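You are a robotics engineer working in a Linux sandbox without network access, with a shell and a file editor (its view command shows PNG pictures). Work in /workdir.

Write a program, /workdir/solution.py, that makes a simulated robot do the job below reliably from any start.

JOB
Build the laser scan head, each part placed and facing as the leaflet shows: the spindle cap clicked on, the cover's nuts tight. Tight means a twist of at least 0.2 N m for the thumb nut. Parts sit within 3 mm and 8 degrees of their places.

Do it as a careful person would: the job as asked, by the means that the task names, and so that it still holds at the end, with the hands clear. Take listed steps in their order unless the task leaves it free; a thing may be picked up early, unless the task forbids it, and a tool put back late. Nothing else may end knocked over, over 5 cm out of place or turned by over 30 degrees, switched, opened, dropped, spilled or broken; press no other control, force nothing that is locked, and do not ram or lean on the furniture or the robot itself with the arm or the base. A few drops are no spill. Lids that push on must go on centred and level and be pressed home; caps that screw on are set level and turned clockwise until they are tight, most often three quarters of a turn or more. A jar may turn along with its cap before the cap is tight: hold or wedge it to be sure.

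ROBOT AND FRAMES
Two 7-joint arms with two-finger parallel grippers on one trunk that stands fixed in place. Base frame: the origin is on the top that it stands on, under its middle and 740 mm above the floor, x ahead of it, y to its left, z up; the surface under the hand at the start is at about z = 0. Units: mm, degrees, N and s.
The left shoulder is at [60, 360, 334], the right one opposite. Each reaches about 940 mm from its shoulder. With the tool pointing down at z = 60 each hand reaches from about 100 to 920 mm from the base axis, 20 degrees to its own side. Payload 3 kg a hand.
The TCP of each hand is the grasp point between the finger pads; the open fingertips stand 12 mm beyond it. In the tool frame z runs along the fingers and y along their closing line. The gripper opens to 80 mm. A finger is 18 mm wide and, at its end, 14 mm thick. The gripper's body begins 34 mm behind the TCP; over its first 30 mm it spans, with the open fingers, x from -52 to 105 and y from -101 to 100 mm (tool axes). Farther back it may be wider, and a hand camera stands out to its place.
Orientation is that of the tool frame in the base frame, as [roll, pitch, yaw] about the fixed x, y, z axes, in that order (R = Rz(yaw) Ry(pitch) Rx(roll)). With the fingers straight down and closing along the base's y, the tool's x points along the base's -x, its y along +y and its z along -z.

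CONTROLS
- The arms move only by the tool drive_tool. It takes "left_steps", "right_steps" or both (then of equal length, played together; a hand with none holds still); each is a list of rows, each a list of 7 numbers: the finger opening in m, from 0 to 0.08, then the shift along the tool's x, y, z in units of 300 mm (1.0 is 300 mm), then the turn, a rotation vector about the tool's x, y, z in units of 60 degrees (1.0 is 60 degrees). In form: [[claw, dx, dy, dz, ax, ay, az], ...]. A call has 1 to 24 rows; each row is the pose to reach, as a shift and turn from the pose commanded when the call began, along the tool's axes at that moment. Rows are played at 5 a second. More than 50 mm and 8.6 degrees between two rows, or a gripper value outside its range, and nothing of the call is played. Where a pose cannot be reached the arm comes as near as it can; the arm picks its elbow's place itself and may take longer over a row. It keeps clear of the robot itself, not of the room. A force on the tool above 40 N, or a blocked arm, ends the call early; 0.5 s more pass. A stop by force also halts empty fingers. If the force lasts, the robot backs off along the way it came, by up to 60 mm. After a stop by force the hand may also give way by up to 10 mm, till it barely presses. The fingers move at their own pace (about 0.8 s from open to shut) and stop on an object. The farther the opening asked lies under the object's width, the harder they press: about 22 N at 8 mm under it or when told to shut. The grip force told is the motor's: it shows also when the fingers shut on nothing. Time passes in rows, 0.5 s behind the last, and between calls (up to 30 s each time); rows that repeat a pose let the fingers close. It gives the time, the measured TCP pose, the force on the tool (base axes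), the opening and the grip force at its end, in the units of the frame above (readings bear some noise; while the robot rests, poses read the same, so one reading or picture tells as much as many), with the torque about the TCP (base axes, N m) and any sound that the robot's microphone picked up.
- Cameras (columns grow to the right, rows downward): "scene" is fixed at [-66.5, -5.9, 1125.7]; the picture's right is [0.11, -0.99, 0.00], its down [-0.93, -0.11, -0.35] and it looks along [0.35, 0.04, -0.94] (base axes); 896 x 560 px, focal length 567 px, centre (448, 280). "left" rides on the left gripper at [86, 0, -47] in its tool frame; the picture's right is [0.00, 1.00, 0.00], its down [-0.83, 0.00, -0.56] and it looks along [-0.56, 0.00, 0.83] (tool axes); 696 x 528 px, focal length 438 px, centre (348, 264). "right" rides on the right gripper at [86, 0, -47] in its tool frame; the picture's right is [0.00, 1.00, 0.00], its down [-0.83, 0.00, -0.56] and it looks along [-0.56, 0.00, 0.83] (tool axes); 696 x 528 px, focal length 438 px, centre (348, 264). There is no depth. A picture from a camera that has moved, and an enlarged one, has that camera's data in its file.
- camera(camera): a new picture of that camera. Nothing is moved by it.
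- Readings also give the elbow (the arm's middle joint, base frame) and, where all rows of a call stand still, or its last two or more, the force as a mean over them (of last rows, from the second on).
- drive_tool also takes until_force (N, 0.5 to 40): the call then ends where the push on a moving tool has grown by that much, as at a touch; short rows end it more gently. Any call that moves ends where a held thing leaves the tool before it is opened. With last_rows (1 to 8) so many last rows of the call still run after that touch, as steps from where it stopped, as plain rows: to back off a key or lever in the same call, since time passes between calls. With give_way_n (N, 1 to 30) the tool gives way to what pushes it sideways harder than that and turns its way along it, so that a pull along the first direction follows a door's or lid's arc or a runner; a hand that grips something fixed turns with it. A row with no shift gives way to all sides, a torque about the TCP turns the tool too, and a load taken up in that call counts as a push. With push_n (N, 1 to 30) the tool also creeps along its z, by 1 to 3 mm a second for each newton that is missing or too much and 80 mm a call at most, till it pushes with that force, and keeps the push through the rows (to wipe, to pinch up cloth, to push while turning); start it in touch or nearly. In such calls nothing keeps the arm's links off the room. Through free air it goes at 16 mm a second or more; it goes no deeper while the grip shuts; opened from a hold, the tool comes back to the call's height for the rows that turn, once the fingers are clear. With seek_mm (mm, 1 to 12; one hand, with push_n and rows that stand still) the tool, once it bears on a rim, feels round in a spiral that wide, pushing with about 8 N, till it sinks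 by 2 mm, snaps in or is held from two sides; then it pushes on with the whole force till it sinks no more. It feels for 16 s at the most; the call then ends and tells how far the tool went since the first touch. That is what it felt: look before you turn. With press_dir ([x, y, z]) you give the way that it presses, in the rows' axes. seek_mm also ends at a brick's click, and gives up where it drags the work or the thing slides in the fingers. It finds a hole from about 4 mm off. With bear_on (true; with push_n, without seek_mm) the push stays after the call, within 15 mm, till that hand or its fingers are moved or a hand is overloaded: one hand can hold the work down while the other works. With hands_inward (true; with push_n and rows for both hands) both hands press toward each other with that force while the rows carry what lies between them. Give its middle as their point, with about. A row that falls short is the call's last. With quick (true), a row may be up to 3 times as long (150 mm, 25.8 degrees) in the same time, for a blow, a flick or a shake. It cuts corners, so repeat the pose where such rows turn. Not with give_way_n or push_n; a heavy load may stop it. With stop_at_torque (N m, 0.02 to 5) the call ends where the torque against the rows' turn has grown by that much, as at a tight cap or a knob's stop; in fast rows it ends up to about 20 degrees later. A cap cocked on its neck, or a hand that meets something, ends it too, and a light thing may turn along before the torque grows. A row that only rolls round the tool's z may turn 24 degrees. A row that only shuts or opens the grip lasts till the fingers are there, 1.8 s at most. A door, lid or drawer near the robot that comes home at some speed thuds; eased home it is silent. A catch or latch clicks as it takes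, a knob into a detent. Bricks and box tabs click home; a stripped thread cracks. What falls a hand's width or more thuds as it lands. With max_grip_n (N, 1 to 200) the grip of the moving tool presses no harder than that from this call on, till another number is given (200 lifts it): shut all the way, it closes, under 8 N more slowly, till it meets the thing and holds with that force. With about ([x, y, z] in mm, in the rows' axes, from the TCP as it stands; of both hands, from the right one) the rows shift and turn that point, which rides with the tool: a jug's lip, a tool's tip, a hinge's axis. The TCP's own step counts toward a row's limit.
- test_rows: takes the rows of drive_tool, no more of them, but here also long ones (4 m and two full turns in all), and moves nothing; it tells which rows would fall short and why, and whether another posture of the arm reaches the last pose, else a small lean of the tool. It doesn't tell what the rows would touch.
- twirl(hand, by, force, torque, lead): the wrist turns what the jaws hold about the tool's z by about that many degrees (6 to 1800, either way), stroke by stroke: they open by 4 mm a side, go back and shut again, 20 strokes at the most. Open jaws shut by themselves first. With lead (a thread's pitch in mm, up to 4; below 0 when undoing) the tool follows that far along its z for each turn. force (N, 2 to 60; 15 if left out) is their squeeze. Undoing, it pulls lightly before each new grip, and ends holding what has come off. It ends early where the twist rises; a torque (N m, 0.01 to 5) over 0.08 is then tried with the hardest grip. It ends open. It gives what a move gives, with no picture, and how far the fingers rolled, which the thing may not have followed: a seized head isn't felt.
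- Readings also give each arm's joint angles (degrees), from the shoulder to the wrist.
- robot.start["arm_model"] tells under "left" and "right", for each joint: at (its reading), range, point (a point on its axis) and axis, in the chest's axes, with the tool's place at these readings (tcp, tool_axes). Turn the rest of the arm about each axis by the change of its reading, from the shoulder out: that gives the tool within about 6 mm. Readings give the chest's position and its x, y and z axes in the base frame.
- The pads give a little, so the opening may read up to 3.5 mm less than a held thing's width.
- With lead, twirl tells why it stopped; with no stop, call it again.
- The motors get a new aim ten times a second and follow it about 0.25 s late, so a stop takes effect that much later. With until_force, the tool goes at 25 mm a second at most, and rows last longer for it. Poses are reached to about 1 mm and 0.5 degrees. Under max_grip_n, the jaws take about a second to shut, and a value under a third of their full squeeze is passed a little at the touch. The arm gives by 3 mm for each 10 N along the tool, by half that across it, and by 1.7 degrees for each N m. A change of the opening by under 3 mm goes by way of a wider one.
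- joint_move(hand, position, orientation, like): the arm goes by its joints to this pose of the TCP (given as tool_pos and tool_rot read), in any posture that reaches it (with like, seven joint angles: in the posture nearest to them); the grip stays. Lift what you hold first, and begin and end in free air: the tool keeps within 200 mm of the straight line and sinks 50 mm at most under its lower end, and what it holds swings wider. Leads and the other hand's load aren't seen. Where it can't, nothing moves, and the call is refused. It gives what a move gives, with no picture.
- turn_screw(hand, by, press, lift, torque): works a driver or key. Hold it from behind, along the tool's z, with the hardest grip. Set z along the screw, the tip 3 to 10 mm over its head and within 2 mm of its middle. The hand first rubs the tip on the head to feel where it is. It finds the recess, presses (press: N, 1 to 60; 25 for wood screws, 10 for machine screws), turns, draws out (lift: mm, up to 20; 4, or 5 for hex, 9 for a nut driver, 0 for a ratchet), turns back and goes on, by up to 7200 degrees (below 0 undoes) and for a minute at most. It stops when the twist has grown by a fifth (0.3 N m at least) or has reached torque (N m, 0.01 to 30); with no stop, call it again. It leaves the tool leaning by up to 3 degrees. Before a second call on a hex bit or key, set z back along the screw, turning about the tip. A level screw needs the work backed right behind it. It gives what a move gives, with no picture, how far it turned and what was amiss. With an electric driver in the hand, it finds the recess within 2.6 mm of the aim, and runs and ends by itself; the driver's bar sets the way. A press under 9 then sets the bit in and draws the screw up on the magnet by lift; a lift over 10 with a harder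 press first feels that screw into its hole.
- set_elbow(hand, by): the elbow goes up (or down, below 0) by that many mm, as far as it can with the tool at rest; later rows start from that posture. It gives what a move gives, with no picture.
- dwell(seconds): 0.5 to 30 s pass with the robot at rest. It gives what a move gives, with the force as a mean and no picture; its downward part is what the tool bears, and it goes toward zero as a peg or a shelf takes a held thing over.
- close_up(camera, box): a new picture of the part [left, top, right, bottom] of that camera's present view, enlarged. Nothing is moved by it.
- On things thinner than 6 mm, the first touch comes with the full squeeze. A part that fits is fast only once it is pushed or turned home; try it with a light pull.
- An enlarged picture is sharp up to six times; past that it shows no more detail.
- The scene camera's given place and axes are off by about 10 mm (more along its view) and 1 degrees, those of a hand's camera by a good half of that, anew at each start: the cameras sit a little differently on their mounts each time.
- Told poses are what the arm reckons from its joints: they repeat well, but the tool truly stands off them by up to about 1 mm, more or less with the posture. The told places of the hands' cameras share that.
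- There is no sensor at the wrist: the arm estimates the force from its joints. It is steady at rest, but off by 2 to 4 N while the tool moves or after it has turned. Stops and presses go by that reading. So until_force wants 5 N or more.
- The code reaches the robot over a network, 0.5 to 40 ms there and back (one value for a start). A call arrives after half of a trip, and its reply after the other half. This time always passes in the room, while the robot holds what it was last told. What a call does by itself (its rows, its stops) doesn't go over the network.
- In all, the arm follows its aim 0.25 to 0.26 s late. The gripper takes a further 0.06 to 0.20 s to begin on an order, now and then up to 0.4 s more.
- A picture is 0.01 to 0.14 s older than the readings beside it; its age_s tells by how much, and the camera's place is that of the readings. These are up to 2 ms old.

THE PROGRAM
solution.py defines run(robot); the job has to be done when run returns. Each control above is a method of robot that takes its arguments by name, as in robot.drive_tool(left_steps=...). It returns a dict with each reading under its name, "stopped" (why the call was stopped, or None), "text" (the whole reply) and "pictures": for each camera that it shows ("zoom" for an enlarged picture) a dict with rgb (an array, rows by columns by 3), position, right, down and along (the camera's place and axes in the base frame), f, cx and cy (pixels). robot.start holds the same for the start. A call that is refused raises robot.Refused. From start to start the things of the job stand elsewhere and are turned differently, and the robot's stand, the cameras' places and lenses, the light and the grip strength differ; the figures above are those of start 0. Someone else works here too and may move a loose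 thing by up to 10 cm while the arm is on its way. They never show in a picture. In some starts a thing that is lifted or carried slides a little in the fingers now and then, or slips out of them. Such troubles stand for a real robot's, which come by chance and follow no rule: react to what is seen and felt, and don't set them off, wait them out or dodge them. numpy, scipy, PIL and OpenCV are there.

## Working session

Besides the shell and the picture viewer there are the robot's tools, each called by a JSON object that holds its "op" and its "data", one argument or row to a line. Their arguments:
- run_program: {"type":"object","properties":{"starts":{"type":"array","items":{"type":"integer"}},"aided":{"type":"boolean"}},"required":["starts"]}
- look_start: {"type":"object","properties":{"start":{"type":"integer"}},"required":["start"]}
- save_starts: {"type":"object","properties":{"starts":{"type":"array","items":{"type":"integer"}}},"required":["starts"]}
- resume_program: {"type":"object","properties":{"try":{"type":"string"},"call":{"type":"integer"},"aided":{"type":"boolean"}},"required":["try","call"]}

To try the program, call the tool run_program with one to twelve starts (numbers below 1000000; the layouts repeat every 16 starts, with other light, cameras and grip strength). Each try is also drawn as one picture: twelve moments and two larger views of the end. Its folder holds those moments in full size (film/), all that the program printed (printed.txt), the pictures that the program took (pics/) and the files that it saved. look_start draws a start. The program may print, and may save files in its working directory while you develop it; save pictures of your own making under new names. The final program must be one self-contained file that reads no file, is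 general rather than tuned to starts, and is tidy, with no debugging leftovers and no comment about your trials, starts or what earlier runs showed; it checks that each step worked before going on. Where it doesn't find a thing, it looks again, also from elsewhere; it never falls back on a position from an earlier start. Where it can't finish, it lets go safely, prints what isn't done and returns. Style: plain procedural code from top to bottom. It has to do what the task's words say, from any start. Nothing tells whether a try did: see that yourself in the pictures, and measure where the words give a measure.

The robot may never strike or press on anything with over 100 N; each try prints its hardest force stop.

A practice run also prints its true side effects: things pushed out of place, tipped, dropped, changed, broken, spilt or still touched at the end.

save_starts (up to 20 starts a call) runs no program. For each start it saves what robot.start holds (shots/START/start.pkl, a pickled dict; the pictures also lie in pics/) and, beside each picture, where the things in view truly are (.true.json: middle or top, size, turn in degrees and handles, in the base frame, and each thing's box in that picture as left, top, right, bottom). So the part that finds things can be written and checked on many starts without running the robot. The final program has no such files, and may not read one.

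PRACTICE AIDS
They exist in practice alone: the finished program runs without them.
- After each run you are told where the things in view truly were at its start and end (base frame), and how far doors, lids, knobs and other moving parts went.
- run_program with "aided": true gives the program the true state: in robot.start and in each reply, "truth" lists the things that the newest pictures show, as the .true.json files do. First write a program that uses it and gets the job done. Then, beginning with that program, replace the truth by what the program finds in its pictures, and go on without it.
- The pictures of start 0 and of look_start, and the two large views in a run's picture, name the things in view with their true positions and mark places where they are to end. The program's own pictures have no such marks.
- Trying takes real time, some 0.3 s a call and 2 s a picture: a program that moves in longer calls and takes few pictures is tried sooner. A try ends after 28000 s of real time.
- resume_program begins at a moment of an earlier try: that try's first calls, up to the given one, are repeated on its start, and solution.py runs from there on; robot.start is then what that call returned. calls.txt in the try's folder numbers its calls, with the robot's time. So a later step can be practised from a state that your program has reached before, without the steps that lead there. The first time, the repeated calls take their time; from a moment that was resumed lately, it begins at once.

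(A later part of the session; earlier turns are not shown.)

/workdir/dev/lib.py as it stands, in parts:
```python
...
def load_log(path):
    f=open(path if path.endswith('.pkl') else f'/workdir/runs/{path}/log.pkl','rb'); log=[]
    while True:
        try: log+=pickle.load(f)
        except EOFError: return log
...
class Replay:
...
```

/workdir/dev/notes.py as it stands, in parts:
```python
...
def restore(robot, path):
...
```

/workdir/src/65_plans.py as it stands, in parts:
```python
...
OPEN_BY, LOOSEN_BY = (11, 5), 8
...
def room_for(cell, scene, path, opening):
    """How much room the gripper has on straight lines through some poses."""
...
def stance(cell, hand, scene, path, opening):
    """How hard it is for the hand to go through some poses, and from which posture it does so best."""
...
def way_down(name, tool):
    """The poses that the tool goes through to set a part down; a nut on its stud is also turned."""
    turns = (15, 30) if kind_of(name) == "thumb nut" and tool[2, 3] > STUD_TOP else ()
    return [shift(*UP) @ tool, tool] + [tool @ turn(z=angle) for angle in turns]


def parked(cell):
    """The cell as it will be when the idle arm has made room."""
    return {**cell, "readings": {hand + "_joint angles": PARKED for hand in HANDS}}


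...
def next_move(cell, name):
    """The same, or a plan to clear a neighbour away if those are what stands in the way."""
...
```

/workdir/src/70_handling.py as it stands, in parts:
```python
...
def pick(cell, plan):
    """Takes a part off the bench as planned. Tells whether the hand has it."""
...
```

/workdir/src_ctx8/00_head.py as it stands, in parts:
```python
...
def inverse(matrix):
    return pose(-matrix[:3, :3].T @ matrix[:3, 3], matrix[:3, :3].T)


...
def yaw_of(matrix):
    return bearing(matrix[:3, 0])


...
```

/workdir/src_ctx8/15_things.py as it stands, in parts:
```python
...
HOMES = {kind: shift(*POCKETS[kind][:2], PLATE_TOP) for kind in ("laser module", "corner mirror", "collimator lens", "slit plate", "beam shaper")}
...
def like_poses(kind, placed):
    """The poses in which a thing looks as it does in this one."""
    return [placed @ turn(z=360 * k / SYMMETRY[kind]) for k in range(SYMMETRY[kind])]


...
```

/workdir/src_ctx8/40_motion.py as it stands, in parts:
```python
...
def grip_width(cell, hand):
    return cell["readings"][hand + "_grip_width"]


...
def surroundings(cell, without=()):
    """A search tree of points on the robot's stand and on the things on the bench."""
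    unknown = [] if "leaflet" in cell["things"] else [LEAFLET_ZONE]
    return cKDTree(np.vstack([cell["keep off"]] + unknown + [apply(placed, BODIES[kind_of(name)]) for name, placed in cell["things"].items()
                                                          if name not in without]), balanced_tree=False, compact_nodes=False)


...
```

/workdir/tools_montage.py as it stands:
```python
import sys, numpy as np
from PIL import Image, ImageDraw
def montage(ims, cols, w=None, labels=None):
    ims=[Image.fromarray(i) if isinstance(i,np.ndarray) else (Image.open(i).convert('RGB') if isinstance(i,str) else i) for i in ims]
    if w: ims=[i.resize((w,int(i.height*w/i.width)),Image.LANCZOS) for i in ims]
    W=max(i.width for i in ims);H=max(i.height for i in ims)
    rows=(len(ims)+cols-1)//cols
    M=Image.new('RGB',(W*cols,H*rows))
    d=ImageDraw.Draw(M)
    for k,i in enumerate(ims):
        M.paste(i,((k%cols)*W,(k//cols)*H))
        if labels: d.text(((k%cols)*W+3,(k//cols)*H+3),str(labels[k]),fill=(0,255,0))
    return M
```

```bash
cd /workdir && sed -n '250,300p' runs/031_start98/calls.txt | cut -c1-160; cat > /tmp/j2.py <<'E'
exec(open('/workdir/dev/lib.py').read())
run,a,b=sys.argv[1],int(sys.argv[2]),int(sys.argv[3])
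log=load_log(run); n=-1
for name,args,r in log:
    n+=not isinstance(r,str)
    if a<=n<=b:
        if isinstance(r,str): print(n,name,args.get('hand'),np.round(args.get('like',[0])).tolist(),'REFUSED',r[:150])
        elif 'left_tool_pos' in r: print(n,name,args.get('hand') or [k for k in args if 'steps' in k],'L',np.round(r['left_joint angles']).astype(int).tolist(),np.round(r['left_tool_pos']).tolist(),'R',np.round(r['right_joint angles']).astype(int).tolist(),np.round(r['right_tool_pos']).tolist(),r['stopped'])
E
python /tmp/j2.py 031_start98 250 330
```

```text
250 349.4 s close_up
251 349.5 s close_up
252 351.8 s joint_move
253 351.8 s close_up
254 351.8 s close_up
255 351.8 s close_up
256 351.9 s close_up
257 366.6 s joint_move
258 368.6 s joint_move
259 370.6 s joint_move
260 371.9 s joint_move
261 373.2 s joint_move
262 373.2 s close_up
263 373.2 s close_up
264 373.3 s close_up
265 373.3 s close_up
266 377.2 s drive_tool
267 382.0 s drive_tool
268 389.3 s drive_tool
269 398.6 s joint_move
270 399.9 s joint_move
271 402.5 s joint_move
272 404.5 s joint_move
273 405.8 s drive_tool
274 407.8 s joint_move
275 409.7 s joint_move
276 409.7 s test_rows
277 409.7 s camera
278 411.9 s drive_tool
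279 411.9 s camera
280 414.4 s drive_tool
281 415.5 s drive_tool
282 416.8 s drive_tool
283 418.1 s drive_tool
284 419.3 s drive_tool
285 422.2 s joint_move
286 422.2 s test_rows
287 422.2 s camera
288 425.7 s drive_tool
289 428.0 s drive_tool
290 429.1 s drive_tool
291 430.6 s drive_tool
292 432.9 s joint_move
293 435.3 s joint_move
294 436.6 s drive_tool
295 441.7 s joint_move
296 441.7 s close_up
297 441.8 s close_up
298 441.8 s close_up
299 441.8 s close_up
300 447.0 s joint_move
252 joint_move left L [35, -41, 13, 150, -6, 63, -118] [324.0, 112.0, 385.0] R [1, -42, 0, 100, -1, 122, -119] [280.0, -360.0, 691.0] None
257 joint_move left L [3, -42, -1, 100, -1, 122, -117] [280.0, 360.0, 691.0] R [1, -42, 0, 100, 0, 122, -119] [280.0, -360.0, 691.0] None
258 joint_move right L [3, -42, -1, 100, -1, 122, -116] [280.0, 360.0, 691.0] R [9, -25, -2, 135, -1, 70, -162] [475.0, -307.0, 395.0] None
259 joint_move right L [3, -42, -1, 100, -1, 122, -117] [279.0, 360.0, 691.0] R [11, 16, 41, 131, -35, 72, -184] [380.0, -77.0, 153.0] None
260 joint_move right L [3, -42, -1, 100, -1, 122, -117] [279.0, 360.0, 691.0] R [12, 36, 62, 129, -53, 73, -195] [243.0, 44.0, 102.0] None
261 joint_move right L [3, -42, -1, 100, -1, 122, -116] [279.0, 360.0, 691.0] R [13, 57, 82, 127, -71, 75, -206] [89.0, 152.0, 152.0] None
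266 drive_tool ['right_steps'] L [3, -42, -1, 100, -1, 122, -116] [280.0, 360.0, 691.0] R [13, 57, 82, 127, -71, 74, -206] [89.0, 151.0, 152.0] None
267 drive_tool ['right_steps'] L [3, -42, -1, 100, -1, 122, -116] [280.0, 360.0, 691.0] R [13, 57, 82, 127, -71, 74, -206] [89.0, 151.0, 152.0] None
268 drive_tool ['right_steps'] L [3, -42, -1, 100, -1, 122, -116] [280.0, 360.0, 691.0] R [13, 57, 82, 127, -71, 74, -206] [89.0, 151.0, 152.0] None
269 joint_move right L [3, -42, -1, 100, -1, 122, -116] [280.0, 360.0, 691.0] R [12, 36, 62, 129, -52, 73, -196] [244.0, 44.0, 102.0] None
270 joint_move right L [3, -42, -1, 100, -1, 122, -116] [280.0, 360.0, 691.0] R [10, 16, 41, 131, -35, 72, -184] [382.0, -80.0, 153.0] None
271 joint_move right L [3, -42, -1, 100, -1, 122, -116] [280.0, 360.0, 691.0] R [8, -25, -1, 135, 0, 70, -163] [476.0, -312.0, 395.0] None
272 joint_move right L [3, -42, -1, 100, -1, 122, -116] [280.0, 360.0, 691.0] R [-2, -42, 1, 100, 1, 122, -121] [280.0, -360.0, 691.0] None
273 drive_tool ['left_steps'] L [3, -42, -1, 100, -1, 122, -116] [280.0, 360.0, 691.0] R [-2, -42, 1, 100, 1, 122, -121] [280.0, -359.0, 691.0] None
274 joint_move left L [26, -26, 11, 134, 1, 79, -63] [373.0, 127.0, 390.0] R [-2, -42, 1, 100, 1, 122, -121] [280.0, -360.0, 691.0] None
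275 joint_move left L [48, -9, 24, 168, 3, 35, -10] [160.0, 103.0, 104.0] R [-2, -42, 1, 100, 1, 122, -121] [280.0, -360.0, 691.0] None
278 drive_tool ['left_steps'] L [45, 0, 24, 169, -6, 26, -5] [158.0, 114.0, 64.0] R [-2, -42, 1, 100, 1, 122, -121] [280.0, -360.0, 691.0] None
280 drive_tool ['left_steps'] L [49, 13, 12, 168, -28, 15, 11] [157.0, 126.0, 17.0] R [-2, -42, 1, 100, 1, 122, -121] [280.0, -359.0, 691.0] None
281 drive_tool ['left_steps'] L [49, 13, 12, 168, -28, 15, 11] [157.0, 126.0, 17.0] R [-2, -42, 1, 100, 1, 122, -121] [280.0, -359.0, 691.0] None
282 drive_tool ['left_steps'] L [47, 11, 15, 168, -25, 17, 8] [157.0, 124.0, 25.0] R [-2, -42, 1, 100, 1, 122, -121] [280.0, -360.0, 691.0] None
283 drive_tool ['left_steps'] L [46, -10, 26, 169, 4, 35, -11] [162.0, 104.0, 104.0] R [-2, -42, 1, 100, 1, 122, -121] [280.0, -360.0, 691.0] None
284 drive_tool ['left_steps'] L [50, -24, 23, 167, 9, 51, -16] [161.0, 104.0, 170.0] R [-2, -42, 1, 100, 1, 122, -121] [280.0, -359.0, 691.0] None
285 joint_move left L [111, -18, -51, 171, -29, 39, 10] [157.0, 125.0, 106.0] R [-2, -42, 1, 100, 1, 122, -121] [280.0, -359.0, 691.0] None
288 drive_tool ['left_steps'] L [120, 10, -44, 170, 19, 18, -22] [157.0, 125.0, 37.0] R [-2, -42, 1, 100, 1, 122, -121] [280.0, -359.0, 691.0] None
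289 drive_tool ['left_steps'] L [110, 16, -30, 168, 31, 16, -30] [156.0, 125.0, 17.0] R [-2, -42, 1, 100, 1, 122, -121] [280.0, -360.0, 691.0] stopped in row 7 (left hand): the force on the tool changed by as much as was asked; the commanded pose now lies on the row's line, as far along as the tool got
290 drive_tool ['left_steps'] L [110, 16, -30, 168, 31, 16, -30] [156.0, 125.0, 17.0] R [-2, -42, 1, 100, 1, 122, -121] [280.0, -360.0, 691.0] None
291 drive_tool ['left_steps'] L [115, -19, -55, 171, -32, 40, 12] [156.0, 125.0, 107.0] R [-2, -42, 1, 100, 1, 122, -121] [280.0, -359.0, 691.0] None
292 joint_move left L [60, -31, -29, 135, -17, 82, 13] [410.0, 210.0, 388.0] R [-2, -42, 1, 100, 1, 122, -121] [280.0, -359.0, 691.0] None
293 joint_move left L [0, -42, 0, 100, 0, 122, 12] [280.0, 360.0, 690.0] R [-2, -42, 1, 100, 1, 122, -121] [280.0, -359.0, 691.0] None
294 drive_tool ['right_steps'] L [0, -42, 0, 100, 0, 122, 12] [280.0, 360.0, 690.0] R [-2, -42, 1, 100, 1, 122, -121] [280.0, -359.0, 691.0] None
295 joint_move right L [0, -42, 0, 100, 0, 122, 12] [280.0, 360.0, 690.0] R [14, -37, -4, 145, 11, 80, 59] [375.0, -263.0, 385.0] None
300 joint_move right L [0, -42, 0, 100, 0, 122, 12] [280.0, 360.0, 690.0] R [13, -61, -2, 162, -14, 70, -129] [342.0, -339.0, 384.0] None
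305 joint_move right L [0, -42, 0, 100, 0, 122, 12] [280.0, 360.0, 690.0] R [2, -42, -1, 100, -1, 122, -118] [280.0, -359.0, 691.0] None
306 drive_tool ['left_steps'] L [0, -42, 0, 100, 0, 122, 12] [280.0, 360.0, 690.0] R [2, -42, -1, 100, -1, 122, -118] [281.0, -359.0, 691.0] None
307 joint_move left L [43, -8, 4, 118, 4, 85, 10] [369.0, 19.0, 385.0] R [2, -42, -1, 100, -1, 122, -118] [280.0, -360.0, 691.0] None
312 joint_move left L [-2, -41, 0, 146, -9, 87, -36] [348.0, 400.0, 385.0] R [2, -42, -1, 100, -1, 122, -118] [281.0, -359.0, 691.0] None
317 joint_move left L [26, -66, -14, 163, -9, 68, -194] [331.0, 300.0, 385.0] R [2, -42, -1, 100, -1, 122, -118] [281.0, -359.0, 691.0] None
322 joint_move left L [62, -22, 0, 138, -3, 49, -172] [290.0, -62.0, 385.0] R [2, -42, -1, 100, -1, 122, -118] [280.0, -360.0, 691.0] None
327 joint_move left L [32, -32, -1, 119, -2, 85, -145] [403.0, 160.0, 555.0] R [3, -42, -1, 100, -1, 122, -118] [281.0, -359.0, 691.0] None
328 joint_move left L [3, -42, -1, 100, -1, 122, -119] [280.0, 360.0, 691.0] R [3, -42, -1, 100, -1, 122, -118] [281.0, -359.0, 691.0] None
329 joint_move right L [3, -42, -1, 100, -1, 122, -119] [280.0, 360.0, 691.0] R [9, -25, -1, 135, -1, 70, -162] [475.0, -303.0, 395.0] None
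330 joint_move right L [3, -42, -1, 100, -1, 122, -119] [280.0, 360.0, 691.0] R [10, 16, 42, 131, -35, 72, -184] [379.0, -76.0, 153.0] None
```

```bash
cd /workdir && cp -r src src_ctx10 && cat > /tmp/d98.py <<'E'
exec(open('/workdir/dev/lib.py').read())
log=load_log('031_start98')
# index of calls
idx={}; n=-1
for k,(name,args,r) in enumerate(log):
    n+=not isinstance(r,str); idx[n]=k
cell=restore(None,'/workdir/runs/031_start98/ck_268.pkl')
robot=Replay(log); robot.k=idx[268]+1; cell['robot']=robot
plan=next_move(cell,'spindle cap')
print({k:v for k,v in plan.items() if k in('cost','hand','posture','deed','goal')})
ok=pick(cell,plan); print(ok, robot.k, idx[283])
hand='left'; name,hold=cell['held'][hand]
print(hold@plan['grip'])
scene,opening=surroundings(cell),grip_width(cell,hand)+LOOSEN_BY
for goal in like_poses('spindle cap',cell['things']['chassis']@HOMES[name]):
    p=way_down(name,goal@inverse(hold)); q=way_down(name,goal@plan['grip'])
    print(round(yaw_of(goal)),room_for(cell,scene,p,opening),stance(cell,hand,scene,p,opening),'| plan',room_for(cell,scene,q,28),stance(parked(cell),hand,scene,q,28)[0])
E
python /tmp/d98.py
```

```text
{'cost': np.float64(7.93214456982192), 'hand': 'left', 'posture': array([ 48.84,  -9.06,  22.5 , 168.44,   2.42,  34.83, -10.2 ]), 'goal': array([[ -0.15,  -0.99,   0.  , 359.11],
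       [  0.99,  -0.15,   0.  , -69.5 ],
       [  0.  ,   0.  ,   1.  ,  46.  ],
       [  0.  ,   0.  ,   0.  ,   1.  ]]), 'deed': 'seat'}
[267] find again spindle cap 848 0.89 at [156.53 126.18   0.52] yaw 56.2 tilt 0.0
[267] find again spindle cap 904 0.91 at [156.42 126.31   0.61] yaw 56.3 tilt 0.0
[267] shut 19.2 of 20 31.1
[267] lifted 19.2 [1.8, 2.5, -0.9] None
True 284 283
[[ 1.    0.    0.    0.71]
 [-0.    1.    0.    0.  ]
 [-0.   -0.    1.    0.02]
 [ 0.    0.    0.    1.  ]]
8 1.7766325004349426 (inf, None) | plan 1.889497153474423 inf
31 1.7759080784102927 (inf, None) | plan 1.907686550890645 inf
53 1.9150292571850116 (inf, None) | plan 2.04575326872947 3.2190951333577202
76 1.7759024977746378 (inf, None) | plan 1.9916871272949663 inf
98 1.776638100524167 (inf, None) | plan 2.0570669295744892 3.200392789148759
121 1.8103066716001592 (inf, None) | plan 1.9179689730066514 inf
143 1.7884328626981585 (inf, None) | plan 1.991429628912897 inf
166 1.771512953066022 (inf, None) | plan 1.9369554792366444 inf
-172 1.8327795273665686 (inf, None) | plan 1.9853674435101425 inf
-149 1.7759080784102945 (inf, None) | plan 1.890642069776895 inf
-127 1.7588317005781295 (inf, None) | plan 1.9506063911136806 inf
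-104 1.7695144299892842 (inf, None) | plan 1.890642069776904 inf
-82 1.7787859146753036 (inf, None) | plan 1.8969504219579676 inf
-59 1.758778398728623 (inf, None) | plan 1.8862397273300218 inf
-37 1.788415836153355 (inf, None) | plan 1.9914296289128401 inf
-14 1.8103281750962292 (inf, None) | plan 1.9022123634689923 inf
```

```bash
cd /workdir && cat > /tmp/cap.py <<'E'
exec(open('/workdir/dev/lib.py').read())
for run in sys.argv[1:]:
    log=load_log(run); n=-1; rows=[]
    for name,args,r in log:
        n+=not isinstance(r,str)
        if not isinstance(r,str) and 'left_tool_pos' in r: rows.append((n,name,args,r))
    ks=[k for k,x in enumerate(rows) if any(s in str(x[3].get('heard')) for s in('snap','pop'))]
    print(run)
    for n,name,args,r in rows[ks[0]-4:ks[-1]+3]:
        h='left' if 'left_steps' in args or args.get('hand')=='left' else 'right'
        print('  ',n,r['t'],{k:v for k,v in args.items() if k in('until_force','push_n','seek_mm')},r[h+'_tool_pos'],np.round(r[h+'_tool_rot']).tolist(),r[h+'_wrist_force'],r[h+'_grip_width'],r.get('heard'),bool(r['stopped']))
E
python /tmp/cap.py 031_start96 031_start97 031_start98 031_start99 031_start100 031_start101 031_start102 031_start103 031_start106 | cut -c1-220
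```

```text
031_start96
   286 427.7 {} [240.2, 61.9, 244.3] [-180.0, 0.0, -150.0] [-0.2, 1.8, 1.8] 19.1 None False
   287 429.0 {} [144.6, -9.0, 150.5] [-180.0, 0.0, -145.0] [-0.1, 1.5, 1.9] 19.1 None False
   290 432.6 {'until_force': 15} [145.9, -8.2, 82.7] [-180.0, 0.0, -145.0] [-0.1, 0.1, -1.2] 19.1 None False
   292 433.6 {'until_force': 15} [144.8, -8.4, 75.1] [-180.0, 0.0, -145.0] [-0.4, 0.6, -0.1] 19.1 None False
   293 435.9 {'until_force': 10} [145.0, -8.9, 62.0] [-180.0, 0.0, -145.0] [-2.1, 1.7, -0.4] 19.1 snap True
   294 436.8 {} [146.0, -8.9, 63.0] [-180.0, 0.0, -145.0] [0.7, -1.5, 0.3] 28.1 None False
   295 437.5 {} [144.2, -9.2, 86.0] [-180.0, 0.0, -145.0] [0.1, -0.2, 1.3] 28.1 None False
031_start97
   199 294.7 {} [105.2, 93.3, 105.9] [180.0, -0.0, 19.0] [-1.2, 0.1, -0.1] 19.1 None False
   200 297.7 {} [297.6, -137.5, 151.0] [180.0, -0.0, -93.0] [0.0, -0.5, 0.0] 19.1 None False
   203 301.4 {'until_force': 15} [297.7, -137.6, 82.9] [-180.0, -0.0, -92.0] [0.2, 0.1, 0.1] 19.1 None False
   205 302.5 {'until_force': 15} [297.0, -136.7, 75.3] [-180.0, -0.0, -92.0] [0.5, -0.3, 1.0] 19.1 None False
   206 305.0 {'until_force': 10} [297.4, -136.7, 61.8] [180.0, -1.0, -92.0] [-0.4, 0.3, -0.7] 19.1 snap True
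   207 306.2 {} [297.4, -136.7, 62.4] [180.0, -1.0, -92.0] [-0.2, 0.3, -0.8] 28.1 None False
   208 306.9 {} [297.3, -137.3, 86.2] [-180.0, -0.0, -92.0] [-0.4, 0.5, -0.3] 28.1 None False
031_start98
   563 816.9 {'push_n': 25} [359.6, -71.0, 75.8] [-180.0, -15.0, 121.0] [-9.2, 5.4, 24.7] 0.0 None False
   564 817.5 {} [358.5, -67.6, 79.0] [-180.0, -15.0, 121.0] [-1.6, -0.2, -2.7] 0.0 None False
   565 818.5 {'until_force': 10} [359.5, -69.0, 82.6] [-180.0, -15.0, 120.0] [0.5, 1.2, 1.5] 0.0 None False
   566 819.8 {'push_n': 30} [360.6, -71.1, 75.4] [-180.0, -15.0, 120.0] [-4.9, 7.1, 30.3] 0.0 None False
   567 820.6 {} [358.0, -67.4, 78.7] [-180.0, -16.0, 121.0] [1.0, 1.3, 0.3] 0.0 snap False
   568 821.9 {} [357.2, -66.6, 168.7] [-180.0, -16.0, 121.0] [1.4, 0.8, 0.3] 0.0 None False
   570 829.1 {} [469.2, 148.1, 476.6] [180.0, -8.0, 149.0] [0.5, 0.3, 3.9] 0.0 None False
031_start99
   246 363.4 {} [128.7, 84.9, 106.8] [-180.0, 0.0, 2.0] [2.6, -0.3, -0.6] 18.9 None False
   247 365.7 {} [290.0, -145.2, 151.6] [180.0, 0.0, -42.0] [2.4, 0.7, -0.8] 18.9 None False
   250 369.4 {'until_force': 15} [288.3, -143.8, 83.2] [180.0, 0.0, -42.0] [-1.9, -0.5, 1.2] 18.9 None False
   252 370.5 {'until_force': 15} [290.3, -143.9, 75.8] [-180.0, -0.0, -42.0] [1.9, -0.2, -1.0] 18.9 None False
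   253 372.8 {'until_force': 10} [289.2, -144.4, 62.5] [180.0, 0.0, -42.0] [0.1, -0.6, -0.9] 18.9 snap True
   254 373.7 {} [289.1, -144.3, 63.5] [180.0, 0.0, -42.0] [-1.2, -0.6, 0.1] 28.1 None False
   255 374.6 {} [289.8, -144.8, 86.7] [180.0, 0.0, -42.0] [-2.3, 1.5, -0.4] 28.1 None False
031_start100
   221 322.6 {} [336.7, 35.4, 150.4] [-180.0, -0.0, 145.0] [0.5, 0.7, -1.4] 19.0 None False
   224 326.2 {'until_force': 15} [336.5, 35.7, 81.8] [180.0, -0.0, 145.0] [-1.0, -0.3, 2.5] 19.0 None False
   226 327.4 {'until_force': 15} [336.6, 35.7, 75.2] [180.0, -0.0, 145.0] [-0.2, 0.3, -0.6] 19.0 None False
   227 329.6 {'until_force': 10} [336.8, 35.4, 62.7] [180.0, -0.0, 145.0] [-0.6, 1.2, 2.1] 19.0 None True
   228 330.7 {} [336.8, 35.4, 62.7] [180.0, -0.0, 145.0] [-0.2, 0.8, -0.3] 28.0 snap False
   229 331.4 {} [337.4, 35.5, 86.1] [-180.0, -0.0, 145.0] [0.1, -2.0, -0.1] 28.0 None False
   230 332.6 {} [336.4, 35.9, 86.0] [-180.0, -0.0, 145.0] [0.6, -0.9, 0.5] 0.0 None False
031_start101
   242 349.4 {} [224.3, 102.2, 63.1] [-180.0, 0.0, -39.0] [2.7, -2.1, 1.1] 28.7 None False
   243 350.1 {} [224.7, 100.8, 82.1] [180.0, 1.0, -39.0] [2.3, -0.4, -3.2] 28.7 None False
   244 351.1 {} [224.7, 100.8, 82.9] [180.0, 1.0, -39.0] [0.6, 0.2, -1.2] 0.0 None False
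   245 352.0 {'until_force': 10} [224.5, 101.5, 78.1] [180.0, 0.0, -38.0] [0.9, -1.0, -0.2] 0.0 None False
   246 353.4 {'push_n': 25} [224.5, 101.9, 73.2] [180.0, 0.0, -38.0] [-4.4, -9.8, 25.8] 0.0 snap False
   247 354.1 {} [224.2, 100.8, 76.3] [-180.0, 0.0, -39.0] [-1.5, -1.1, -0.6] 0.0 None False
   248 355.4 {} [224.2, 101.1, 166.7] [-180.0, 0.0, -39.0] [0.0, 0.1, -0.8] 0.0 None False
031_start102
   347 514.0 {} [208.2, 202.4, 105.3] [180.0, 0.0, 172.0] [0.4, 0.2, -0.9] 19.1 None False
   348 516.1 {} [307.5, -26.1, 150.4] [-180.0, 0.0, 135.0] [2.4, 1.5, -1.1] 19.1 None False
   351 519.7 {'until_force': 15} [308.3, -25.6, 81.7] [-180.0, 0.0, 135.0] [-2.7, 0.5, 1.1] 18.7 None False
   353 520.9 {'until_force': 15} [308.0, -25.7, 74.7] [-180.0, 0.0, 135.0] [-1.0, -0.3, 0.3] 18.7 None False
   354 523.2 {'until_force': 10} [308.2, -25.9, 61.3] [180.0, 0.0, 135.0] [-2.5, -1.7, -2.6] 18.7 snap True
   355 524.1 {} [308.4, -25.8, 62.4] [180.0, 0.0, 135.0] [-0.4, -0.2, -1.9] 28.1 None False
   356 524.8 {} [308.4, -27.4, 85.0] [180.0, -0.0, 135.0] [-0.1, -1.1, -0.2] 28.1 None False
031_start103
   253 354.2 {} [323.9, -37.1, 65.7] [-180.0, -1.0, -126.0] [-0.2, 0.6, 0.1] 28.6 None False
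   254 354.9 {} [323.7, -38.7, 88.5] [180.0, 0.0, -127.0] [1.0, 0.6, 0.1] 28.6 None False
   255 355.9 {} [323.8, -38.6, 88.4] [180.0, 0.0, -127.0] [0.4, 0.7, -0.6] 0.0 None False
   256 357.0 {'until_force': 10} [323.4, -37.9, 81.6] [-180.0, -0.0, -127.0] [-0.3, -0.4, 0.6] 0.0 None False
   257 358.3 {'push_n': 25} [323.8, -37.9, 73.2] [-180.0, -0.0, -126.0] [-5.2, -7.5, 26.1] 0.0 snap False
   258 359.0 {} [323.5, -38.3, 80.0] [180.0, -1.0, -127.0] [-0.3, -0.2, -0.7] 0.0 None False
   259 360.4 {} [322.8, -38.0, 170.2] [180.0, -1.0, -127.0] [-0.4, 0.2, -0.6] 0.0 None False
031_start106
   212 308.5 {} [315.2, -109.3, 62.6] [180.0, -0.0, 112.0] [0.3, 1.0, 0.8] 27.9 None False
   213 309.2 {} [315.1, -108.6, 85.7] [-180.0, -0.0, 112.0] [-1.1, 0.9, -1.4] 27.9 None False
   214 310.3 {} [315.1, -108.9, 85.9] [-180.0, -0.0, 112.0] [-0.9, 0.9, -0.4] 0.0 None False
   215 311.4 {'until_force': 10} [315.1, -108.7, 78.1] [180.0, -0.0, 112.0] [1.0, 0.0, 1.1] 0.0 None False
   216 312.8 {'push_n': 25} [315.2, -109.2, 72.7] [180.0, -0.0, 112.0] [-4.6, 9.4, 25.4] 0.0 snap False
   217 313.5 {} [315.0, -109.0, 76.2] [-180.0, -0.0, 112.0] [1.1, 0.2, -1.1] 0.0 None False
   218 314.8 {} [314.8, -108.4, 166.9] [-180.0, -0.0, 112.0] [1.3, -0.6, 0.0] 0.0 None False
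```

```bash
cd /workdir && cat src/15_things.py; cat dev/resume.sh; cat dev/edit.py
```

```text
# ---------------------------------------------------------------- the things of the job

PLATE_TOP, RIM_TOP, HUB_TOP, SPINDLE_TOP, POST_TOP, STUD_TOP = 14, 22, 32, 57, 62, 72
POLYGON_HEIGHT, COVER_THICKNESS, STUD_X = 14, 4, 128
SPINDLE = (80, -36)

# Middle of each pocket on the chassis and half the footprint of its part. Parts face along the chassis' x.
POCKETS = {"laser module": (-88, 50, 20, 13), "corner mirror": (90, 50, 13, 13), "collimator lens": (-32, 50, 7, 16),
           "slit plate": (6, 50, 7, 16), "beam shaper": (44, 50, 7, 16), "scan lens": (12, -36, 8, 28),
           "sloped mirror": (-42, -36, 11, 25), "beam sensor": (-94, -50, 9, 11)}


def block(half_x, half_y, height):
    return box((-half_x, half_x), (-half_y, half_y), (1, height))


def pocket_walls(x, y, half_x, half_y):
    section = [(0.4, PLATE_TOP), (0.4, RIM_TOP - 1.3), (1.6, RIM_TOP), (4.4, RIM_TOP), (4.4, PLATE_TOP)]
    signs = [(1, 1), (-1, 1), (-1, -1), (1, -1)]
    return [(np.array([(x + a * (half_x + out), y + b * (half_y + out), z) for a, b in pair for out, z in section]), GREY)
            for pair in zip(signs, signs[1:] + signs[:1])]


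def chassis_solids():
    solids = [(box((-139.7, 139.7), (-84.7, 84.7), (2.8, PLATE_TOP)), WHITE)]
    for pocket in POCKETS.values():
        solids += pocket_walls(*pocket)
    for x in (-STUD_X, STUD_X):
        solids += [(prism(ring(5.5, 6, 30) + (x, y), (PLATE_TOP, POST_TOP)), BRASS) for y in (-73, 0, 73)]
        solids.append((np.vstack([prism(ring(2.9, 12) + (x, 0), (POST_TOP, STUD_TOP - 1.5)),
                                  prism(ring(2, 12) + (x, 0), (STUD_TOP,))]), WHITE))
    return solids + [(prism(ring(17.9) + SPINDLE, (PLATE_TOP, 27.8)), BLACK),
                     (prism(ring(11) + SPINDLE, (27.8, HUB_TOP)), BLACK),
                     (np.vstack([prism(ring(4, 12) + SPINDLE, (HUB_TOP, 51)), prism(ring(1.5, 12) + SPINDLE, (SPINDLE_TOP,))]), WHITE)]


def part_solids():
    arch = [(-16, 1), (16, 1)] + [(16 * np.cos(a), 25 + 16 * np.sin(a)) for a in np.linspace(0, np.pi, 13)]
    lens = [(side * (8 - 5 * y * y), 28 * y) for side in (-1, 1) for y in np.linspace(-1, 1, 11)]
    slope = [(x + out, 25 - x + out) for x in (-9.2, 9.2) for out in (0, 0.6)]
    return {
        "laser module": [(block(20, 13, 37), BLACK), (prism(ring(8) + (0, 25), (20, 29.6), 0), BRASS),
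                         (prism([(-10, 15.7), (10, 15.7), (0, 33.7)], (-13.1, -13), 1), WHITE)]
        + [(box((x - 0.9, x + 0.9), (-13, 13), (37, 41)), BLACK) for x in -17 + 6.6 * np.arange(6)],
        "corner mirror": [(block(13, 13, 12), WHITE), (prism([(13, 13), (-13, 13), (13, -13)], (12, 40)), BLACK),
                          (apply(turn(z=45), box((-0.8, 0), (-15, 15), (13, 37))), MIRROR)],
        "collimator lens": [(prism(arch, (-7, 7), 0), BLACK), (prism(ring(11.1) + (0, 25), (-7.1, 7.1), 0), WHITE)],
        "slit plate": [(block(7, 16, 42), WHITE), (box((-7.1, 7.1), (-8.1, 8.1), (23.3, 26.6)), BLACK)],
        "beam shaper": [(block(7, 16, 36), RED), (box((-7.3, 7.3), (-11, 11), (20.1, 30.2)), WHITE)],
        "polygon mirror": [(prism(ring(27, 6, 30), (0, POLYGON_HEIGHT)), MIRROR),
                           (prism(ring(4.35, 16), (-0.1, POLYGON_HEIGHT + 0.1)), BLACK)],
        "spindle cap": [(prism(ring(10), (0, 14)), RED), (prism(ring(4.3, 16), (-0.1, 0)), BLACK)],
        "scan lens": [(block(8, 28, 14), RED), (prism(lens, (14, 35)), WHITE)],
        "sloped mirror": [(prism([(-11, 1), (11, 1), (11, 14), (-11, 36)], (-25, 25), 1), BLACK),
                          (prism(slope, (-23, 23), 1), MIRROR)],
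        "beam sensor": [(block(9, 11, 32), WHITE), (prism(ring(6) + (0, 24), (9, 14.6), 0), BLACK)],
        "clear cover": [(bevelled_box((-40, 40), (-8, 8), (COVER_THICKNESS, 24), 2.7), SMOOTH_BLACK)]
        + [(prism(ring(radius, 16) + (x, 0), (COVER_THICKNESS - 0.1, COVER_THICKNESS + lift)), colour)
           for x in (-STUD_X, STUD_X) for radius, lift, colour in ((7.3, 0, BLACK), (3.8, 0.1, MIRROR))],
        "thumb nut": [(prism(ring(13.3), (6, 18)), BLACK), (prism(ring(9.5), (0, 6)), BRASS),
                      (prism(ring(3.3, 16), (-0.1, 18.1)), BLACK)]}


MODELS = {kind: build(solids) for kind, solids in part_solids().items()}
MODELS["chassis"] = build(chassis_solids(), 3.0)
MODELS["leaflet"] = build([(prism([(-96, 2), (-92, 0), (42, 263), (38, 265)], (-210, 210), 0), WHITE)], 8.0)


# Points all over each thing, to keep clear of. The cover's plate hardly shows in pictures, so its model lacks it.
BODIES = {kind: np.vstack([model["points"], model["skin"]]) for kind, model in MODELS.items()}
BODIES["clear cover"] = np.vstack([BODIES["clear cover"], box(np.linspace(-140, 140, 41), np.linspace(-85, 85, 25), (0, COVER_THICKNESS))])
HULLS = {kind: body[ConvexHull(body).vertices] for kind, body in BODIES.items()}

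# Where each part belongs on the chassis, in the leaflet's order.
HOMES = {kind: shift(*POCKETS[kind][:2], PLATE_TOP) for kind in ("laser module", "corner mirror", "collimator lens", "slit plate", "beam shaper")}
HOMES |= {"polygon mirror": shift(*SPINDLE, HUB_TOP), "spindle cap": shift(*SPINDLE, HUB_TOP + POLYGON_HEIGHT)}
HOMES |= {kind: shift(*POCKETS[kind][:2], PLATE_TOP) for kind in ("beam sensor", "sloped mirror", "scan lens")}
HOMES |= {"clear cover": shift(z=POST_TOP), "thumb nut 1": shift(STUD_X, 0, POST_TOP + COVER_THICKNESS),
          "thumb nut 2": shift(-STUD_X, 0, POST_TOP + COVER_THICKNESS)}

# The parts that must be made fast, and how far above its place each sits until then.
FASTENERS = {"spindle cap": 2, "thumb nut 1": 6, "thumb nut 2": 6}

# How each part can be gripped: what speaks against it, the place of the TCP, the direction of the tool's x, and the width.
GRIPS = {"laser module": [(0, (1, 0, 30), 0, 26), (3, (4.8, 0, 30), 90, 49.6)],
         "corner mirror": [(0, (7.5, 0, 30), 0, 26), (0, (0, 7.5, 30), 90, 26), (1, (6.2, 6.2, 30), 135, 19.2)],
         "collimator lens": [(0, (0, 0, 28), 0, 32), (1, (0, 0, 29), 90, 14)],
         "slit plate": [(0, (0, 0, 30), 0, 32), (1, (0, 0, 30), 90, 14)],
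         "beam shaper": [(0, (0, 0, 29), 0, 32), (1, (0, 0, 29), 90, 14)],
         "polygon mirror": [(0, (0, 0, 14.5), 90, 46.8)], "spindle cap": [(0, (0, 0, 15), 0, 20)],
         "beam sensor": [(0, (0, 0, 29), 0, 22), (3, (2.8, 0, 29), 90, 23.6)],
         "sloped mirror": [(0, (-3, 0, 28), 0, 50), (4, (0, 0, 14.5), 90, 22), (6, (0, 14, 14.5), 90, 22), (6, (0, -14, 14.5), 90, 22)],
         "scan lens": [(0, (0, 0, 29), 0, 56), (3, (0, 0, 17), 90, 16)],
         "clear cover": [(0, (0, 0, 19), 0, 16), (3, (24, 0, 19), 0, 16), (3, (-24, 0, 19), 0, 16)], "thumb nut": [(0, (0, 0, 17), 0, 25.5)]}

# Into how many like views a thing falls when it is turned about its upright axis.
SYMMETRY = {"laser module": 1, "corner mirror": 1, "collimator lens": 2, "slit plate": 2, "beam shaper": 2, "polygon mirror": 6,
            "spindle cap": 16, "beam sensor": 1, "sloped mirror": 1, "scan lens": 2, "clear cover": 2, "thumb nut": 20, "chassis": 1}
SMALL_PARTS = [kind for kind in SYMMETRY if kind not in ("clear cover", "chassis")]


def kind_of(name):
    return name.rstrip(" 12")


def standing(kind, step):
    return [turn(z=yaw) for yaw in np.arange(0, 360 / SYMMETRY[kind], step)]


def like_poses(kind, placed):
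    """The poses in which a thing looks as it does in this one."""
    return [placed @ turn(z=360 * k / SYMMETRY[kind]) for k in range(SYMMETRY[kind])]


def nearest_like(kind, placed, wanted):
    return min(like_poses(kind, placed), key=lambda like: gap(like, wanted)[1])


def lying(kind, turned):
    """The pose of a part that is turned so, with its middle above the origin and its lowest point on the bench."""
    return shift(*-apply(turned, MODELS[kind]["middle"])[:2], -apply(turned, HULLS[kind])[:, 2].min()) @ turned


def pointing_up(kind, up):
    """The same for a part of which this direction points up."""
    return lying(kind, turn(x=np.degrees(np.arccos(up[2]))) @ turn(z=90 - bearing(up)))


def centre_of_mass(model):
    grid = box(*np.linspace(model["corners"].min(0), model["corners"].max(0), 20).T)
    return grid[distances(model, grid) < 0.01].mean(0)


def weight_height(kind, ups):
    """How high a part's weight lies above the bench when these directions of its own point up."""
    return ((WEIGHTS[kind] - HULLS[kind]) @ unit(ups).T).max(0)


def rests(kind):
    """The poses in which a part can come to rest, the upright one first."""
    found = [np.eye(4)]
    for up in sorted(-ConvexHull(HULLS[kind]).equations[:, :3], key=lambda up: weight_height(kind, [up])[0]):
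        steady = weight_height(kind, up + 0.22 * BALL_POINTS).min() > weight_height(kind, [up])[0] - 0.01
        known = any(like[2, :3] @ up > 0.96 for rest in found for like in like_poses(kind, rest))
        if steady and not known and kind != "clear cover" and (kind != "polygon mirror" or up[2] > -0.9):
            found.append(pointing_up(kind, up))
    return found


def leanings(kind):
    """Poses of a part that fill the gaps between its rests."""
    found = []
    for up in unit(box(*[(-2, -1, 0, 1, 2)] * 3)):
        if up.any() and all(like[2, :3] @ up < 0.92 for known in RESTS[kind] + found for like in like_poses(kind, known)):
            found += [pointing_up(kind, up)] * (kind != "clear cover" or bool(up[2] > 0.85))
    return found


def settles_in(kind, up):
    """The rest into which a part falls for sure when it is let go with this direction upward, and by what angle."""
    rest = max((like for rest in RESTS[kind] for like in like_poses(kind, rest)), key=lambda like: like[2, :3] @ up)
    angle = np.arccos(min(rest[2, :3] @ up, 1))
    sweep = np.linspace(0, 1.3 * angle + 0.17, 8)[:, None]
    heights = weight_height(kind, np.cos(sweep) * rest[2, :3] + np.sin(sweep) * unit(up - np.cos(angle) * rest[2, :3]))
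    return (rest if angle < 0.04 or np.diff(heights).min() > 0 else None), np.degrees(angle)


WEIGHTS = {kind: centre_of_mass(MODELS[kind]) for kind in GRIPS}
RESTS = {kind: rests(kind) for kind in GRIPS}
LEANING = {kind: leanings(kind) for kind in GRIPS}
#!/bin/bash
# dev/resume.sh RUN CK [python statements run before build_up]
cat > /workdir/dev/x_resume.py <<EOT

def run(robot):
    cell = restore(robot, '/workdir/runs/$1/ck_$2.pkl')
    if 'left_tool_pos' in robot.start: cell['readings'] = robot.start
$3
    build_up(cell)
    for hand in HANDS: park(cell, hand)
    print('left', [n for n in HOMES if n not in cell['built']])
EOT
/workdir/build.sh dev dev/x_resume.py
def sub(path, old, new):
    path='/workdir/src/'+path; s=open(path).read(); assert s.count(old)==1,(path,old,s.count(old)); open(path,'w').write(s.replace(old,new))
def between(path,a,b,new):
    path='/workdir/src/'+path; s=open(path).read(); i=s.index(a); j=s.index(b,i+1) if b else len(s); open(path,'w').write(s[:i]+new+s[j:])
```

```bash
cd /workdir && grep -n "sighting\|mount\|chassis \|PLAN\|SLID" runs/031_start101/notes.txt | cut -c1-150 | head -90
```

```text
1:[36] sighting left 35901 0.86
2:[38] sighting left 33000 0.51
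3:[40] sighting left 22436 0.81
4:[42] sighting left 21391 0.8
5:[44] sighting left 15082 0.8
6:[44] mount left [ -5.28   1.13 -13.34  -0.22   0.32  -0.04  -0.58  -5.4    0.11  -0.03   0.06   1.16] worst 3.87
7:[49] sighting right 60445 0.81
8:[51] sighting right 56067 0.82
9:[53] sighting right 39950 0.76
10:[55] sighting right 32250 0.76
11:[57] sighting right 36830 0.77
12:[57] mount right [-1.62  3.05  2.42  1.19 -0.35  0.01 -1.17 -0.69 -0.02 -0.01  0.03 -0.29] worst 0.41
13:[90] sighting left 61326 0.86
14:[92] sighting left 51261 0.84
15:[94] sighting left 38140 0.82
16:[96] sighting left 37354 0.82
17:[98] sighting left 34464 0.8
18:[98] mount left [ -4.86   1.15 -14.95  -0.13   0.31   0.13   2.91   3.74   0.26   0.     0.05  -0.28] worst 0.7
31:[98] PLAN laser module ('laser module', 'left', 'seat', 0.7, 37.0, 180, [5.0, 11.0, 0.0, 142.0, -0.0, 28.0, -29.0])
36:[111] chassis 0.85 [-0.06 -0.07  0.77] [ 0.14  0.1  -0.05]
37:[111] SLID 0.59 0.92
39:[113] chassis 0.78 [ 0.23 -0.04  0.1 ] [-0.11 -0.01  0.11]
42:[118] chassis 0.78 [-0.11  0.31 -0.46] [ 0.06 -0.03 -0.03]
44:[118] PLAN corner mirror ('corner mirror', 'left', 'seat', 8.8, 37.0, 138, [-53.0, 4.0, -0.0, 156.0, 1.0, 62.0, 0.0])
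49:[133] chassis 0.89 [ 1.31 -0.59  0.17] [ 0.01 -0.04  0.05]
51:[135] chassis 0.87 [-0.06  0.25  0.8 ] [-0.07  0.06 -0.02]
54:[140] chassis 0.82 [ 0.06  0.22 -0.59] [ 0.09 -0.06 -0.03]
56:[140] PLAN collimator lens ('collimator lens', 'left', 'seat', 1.5, 43.0, 180, [-2.0, -4.0, -0.0, 164.0, -0.0, 21.0, 75.0])
61:[153] chassis 0.84 [-2.06 -0.6   0.16] [-0.09 -0.01 -0.03]
63:[155] chassis 0.85 [-0.13  0.03 -0.09] [-0.1   0.03  0.02]
66:[160] chassis 0.82 [0.15 0.03 0.02] [ 0.1  -0.05 -0.03]
68:[160] PLAN slit plate ('slit plate', 'right', 'seat', 2.5, 43.0, 180, [42.0, 60.0, 48.0, 76.0, -46.0, 64.0, -81.0])
73:[177] chassis 0.81 [-1.6  -0.74 -0.7 ] [ 0.07  0.11 -0.03]
75:[179] chassis 0.83 [ 0.02 -0.24  0.14] [-0.01 -0.02 -0.  ]
78:[184] chassis 0.74 [-0.01  0.14 -0.23] [-0.02  0.03 -0.02]
80:[184] PLAN beam shaper ('beam shaper', 'right', 'seat', 4.2, 43.0, 165, [69.0, 50.0, 0.0, 79.0, 0.0, 36.0, -180.0])
85:[197] chassis 0.79 [-0.36  0.07  0.16] [ 0.03  0.06 -0.04]
87:[199] chassis 0.8 [ 0.29 -0.02  0.17] [-0.09 -0.09 -0.  ]
90:[204] chassis 0.77 [ 0.05 -0.21  0.18] [0.06 0.1  0.02]
92:[204] PLAN polygon mirror ('polygon mirror', 'right', 'seat', 0.5, 57.8, 180, [60.0, 54.0, 0.0, 68.0, 0.0, 57.0, 43.0])
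97:[217] chassis 0.81 [ 0.48  0.4  -0.14] [ 0.03 -0.07 -0.01]
99:[219] chassis 0.83 [-0.06  0.23  0.23] [ 0.04  0.01 -0.04]
102:[224] chassis 0.71 [ 0.03 -0.34 -0.21] [-0.03 -0.05  0.05]
104:[224] PLAN spindle cap ('spindle cap', 'right', 'seat', 2.8, 31.0, 180, [66.0, 29.0, 10.0, 114.0, -8.0, 37.0, -54.0])
109:[237] chassis 0.79 [-0.41  0.37 -0.3 ] [-0.1   0.07 -0.  ]
111:[239] chassis 0.83 [-0.03  0.04  0.35] [0.19 0.08 0.04]
115:[249] chassis 0.78 [ 0.   -0.06 -0.35] [-0.17 -0.08 -0.07]
117:[249] PLAN beam sensor ('beam sensor', 'left', 'seat', 1.6, 33.0, 180, [-9.0, 4.0, 0.0, 152.0, -0.0, 24.0, -72.0])
120:[294] chassis anew [(0.68, [2.1, 0.1]), (0.68, [2.1, 0.1])]
124:[314] PLAN beam sensor ('beam sensor', 'left', 'seat', 1.6, 33.0, 180, [2.0, 9.0, 0.0, 144.0, -0.0, 27.0, -64.0])
129:[327] chassis 0.82 [-0.35 -0.68  0.75] [-0.1  -0.05  0.06]
131:[329] chassis 0.88 [ 0.02 -0.    0.21] [ 0.08 -0.    0.01]
134:[334] chassis 0.79 [ 0.15  0.08 -0.22] [-0.09 -0.   -0.01]
136:[334] PLAN sloped mirror ('sloped mirror', 'right', 'stand', 5.1, 33.0, 180, [71.0, 31.0, 0.0, 112.0, 0.0, 38.0, -161.0])
143:[354] PLAN sloped mirror ('sloped mirror', 'right', 'seat', 0.6, 61.0, 180, [53.0, 30.0, 0.0, 109.0, 0.0, 40.0, 53.0])
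148:[367] chassis 0.79 [-1.24 -1.53 -0.51] [ 0.01  0.08 -0.07]
150:[369] chassis 0.84 [-0.16  0.22  0.46] [ 0.13  0.01 -0.05]
153:[374] chassis 0.74 [ 0.07 -0.28 -0.32] [-0.13 -0.08  0.03]
155:[374] PLAN scan lens ('scan lens', 'right', 'seat', 0.5, 67.0, 180, [65.0, 37.0, 0.0, 97.0, 0.0, 46.0, -7.0])
160:[387] chassis 0.79 [-0.14  0.76 -0.15] [0.16 0.09 0.04]
162:[389] chassis 0.82 [0.07 0.31 0.29] [ 0.02 -0.02 -0.01]
165:[394] chassis 0.68 [ 0.02 -0.05 -0.48] [-0.02  0.01 -0.02]
167:[394] PLAN clear cover ('clear cover', 'left', 'seat', 7.2, 27.0, 165, [65.0, 36.0, 8.0, 106.0, 9.0, 26.0, -44.0])
172:[413] chassis 0.52 [ 1.02  1.1  -0.17] [-0.1  -0.03  0.19]
173:[413] SLID 0.35 0.83
175:[415] chassis 0.73 [ 2.16 -0.05  0.6 ] [ 0.2   0.06 -0.07]
178:[420] chassis 0.68 [ 0.19  0.28 -0.63] [-0.14 -0.16 -0.01]
180:[420] PLAN thumb nut 1 ('thumb nut 1', 'right', 'seat', 1.6, 36.5, 180, [12.0, 9.0, 0.0, 148.0, 0.0, 23.0, -37.0])
185:[436] chassis 0.72 [-3.84 -1.44 -0.16] [-0.1   0.18 -0.02]
187:[438] chassis 0.76 [0.23 0.34 0.66] [ 0.09  0.04 -0.15]
199:[484] chassis 0.77 [-0.6   0.06 -0.02] [-0.07 -0.02  0.18]
201:[484] PLAN thumb nut 2 ('thumb nut 2', 'left', 'seat', 1.5, 36.5, 180, [41.0, 27.0, 0.0, 118.0, 0.0, 35.0, 77.0])
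206:[500] chassis 0.81 [2.24 0.31 0.52] [ 0.11 -0.11  0.12]
208:[502] chassis 0.84 [0.02 0.05 0.13] [-0.01 -0.05 -0.02]
220:[551] chassis 0.78 [ 0.29 -0.06  0.05] [ 0.07  0.07 -0.01]
```

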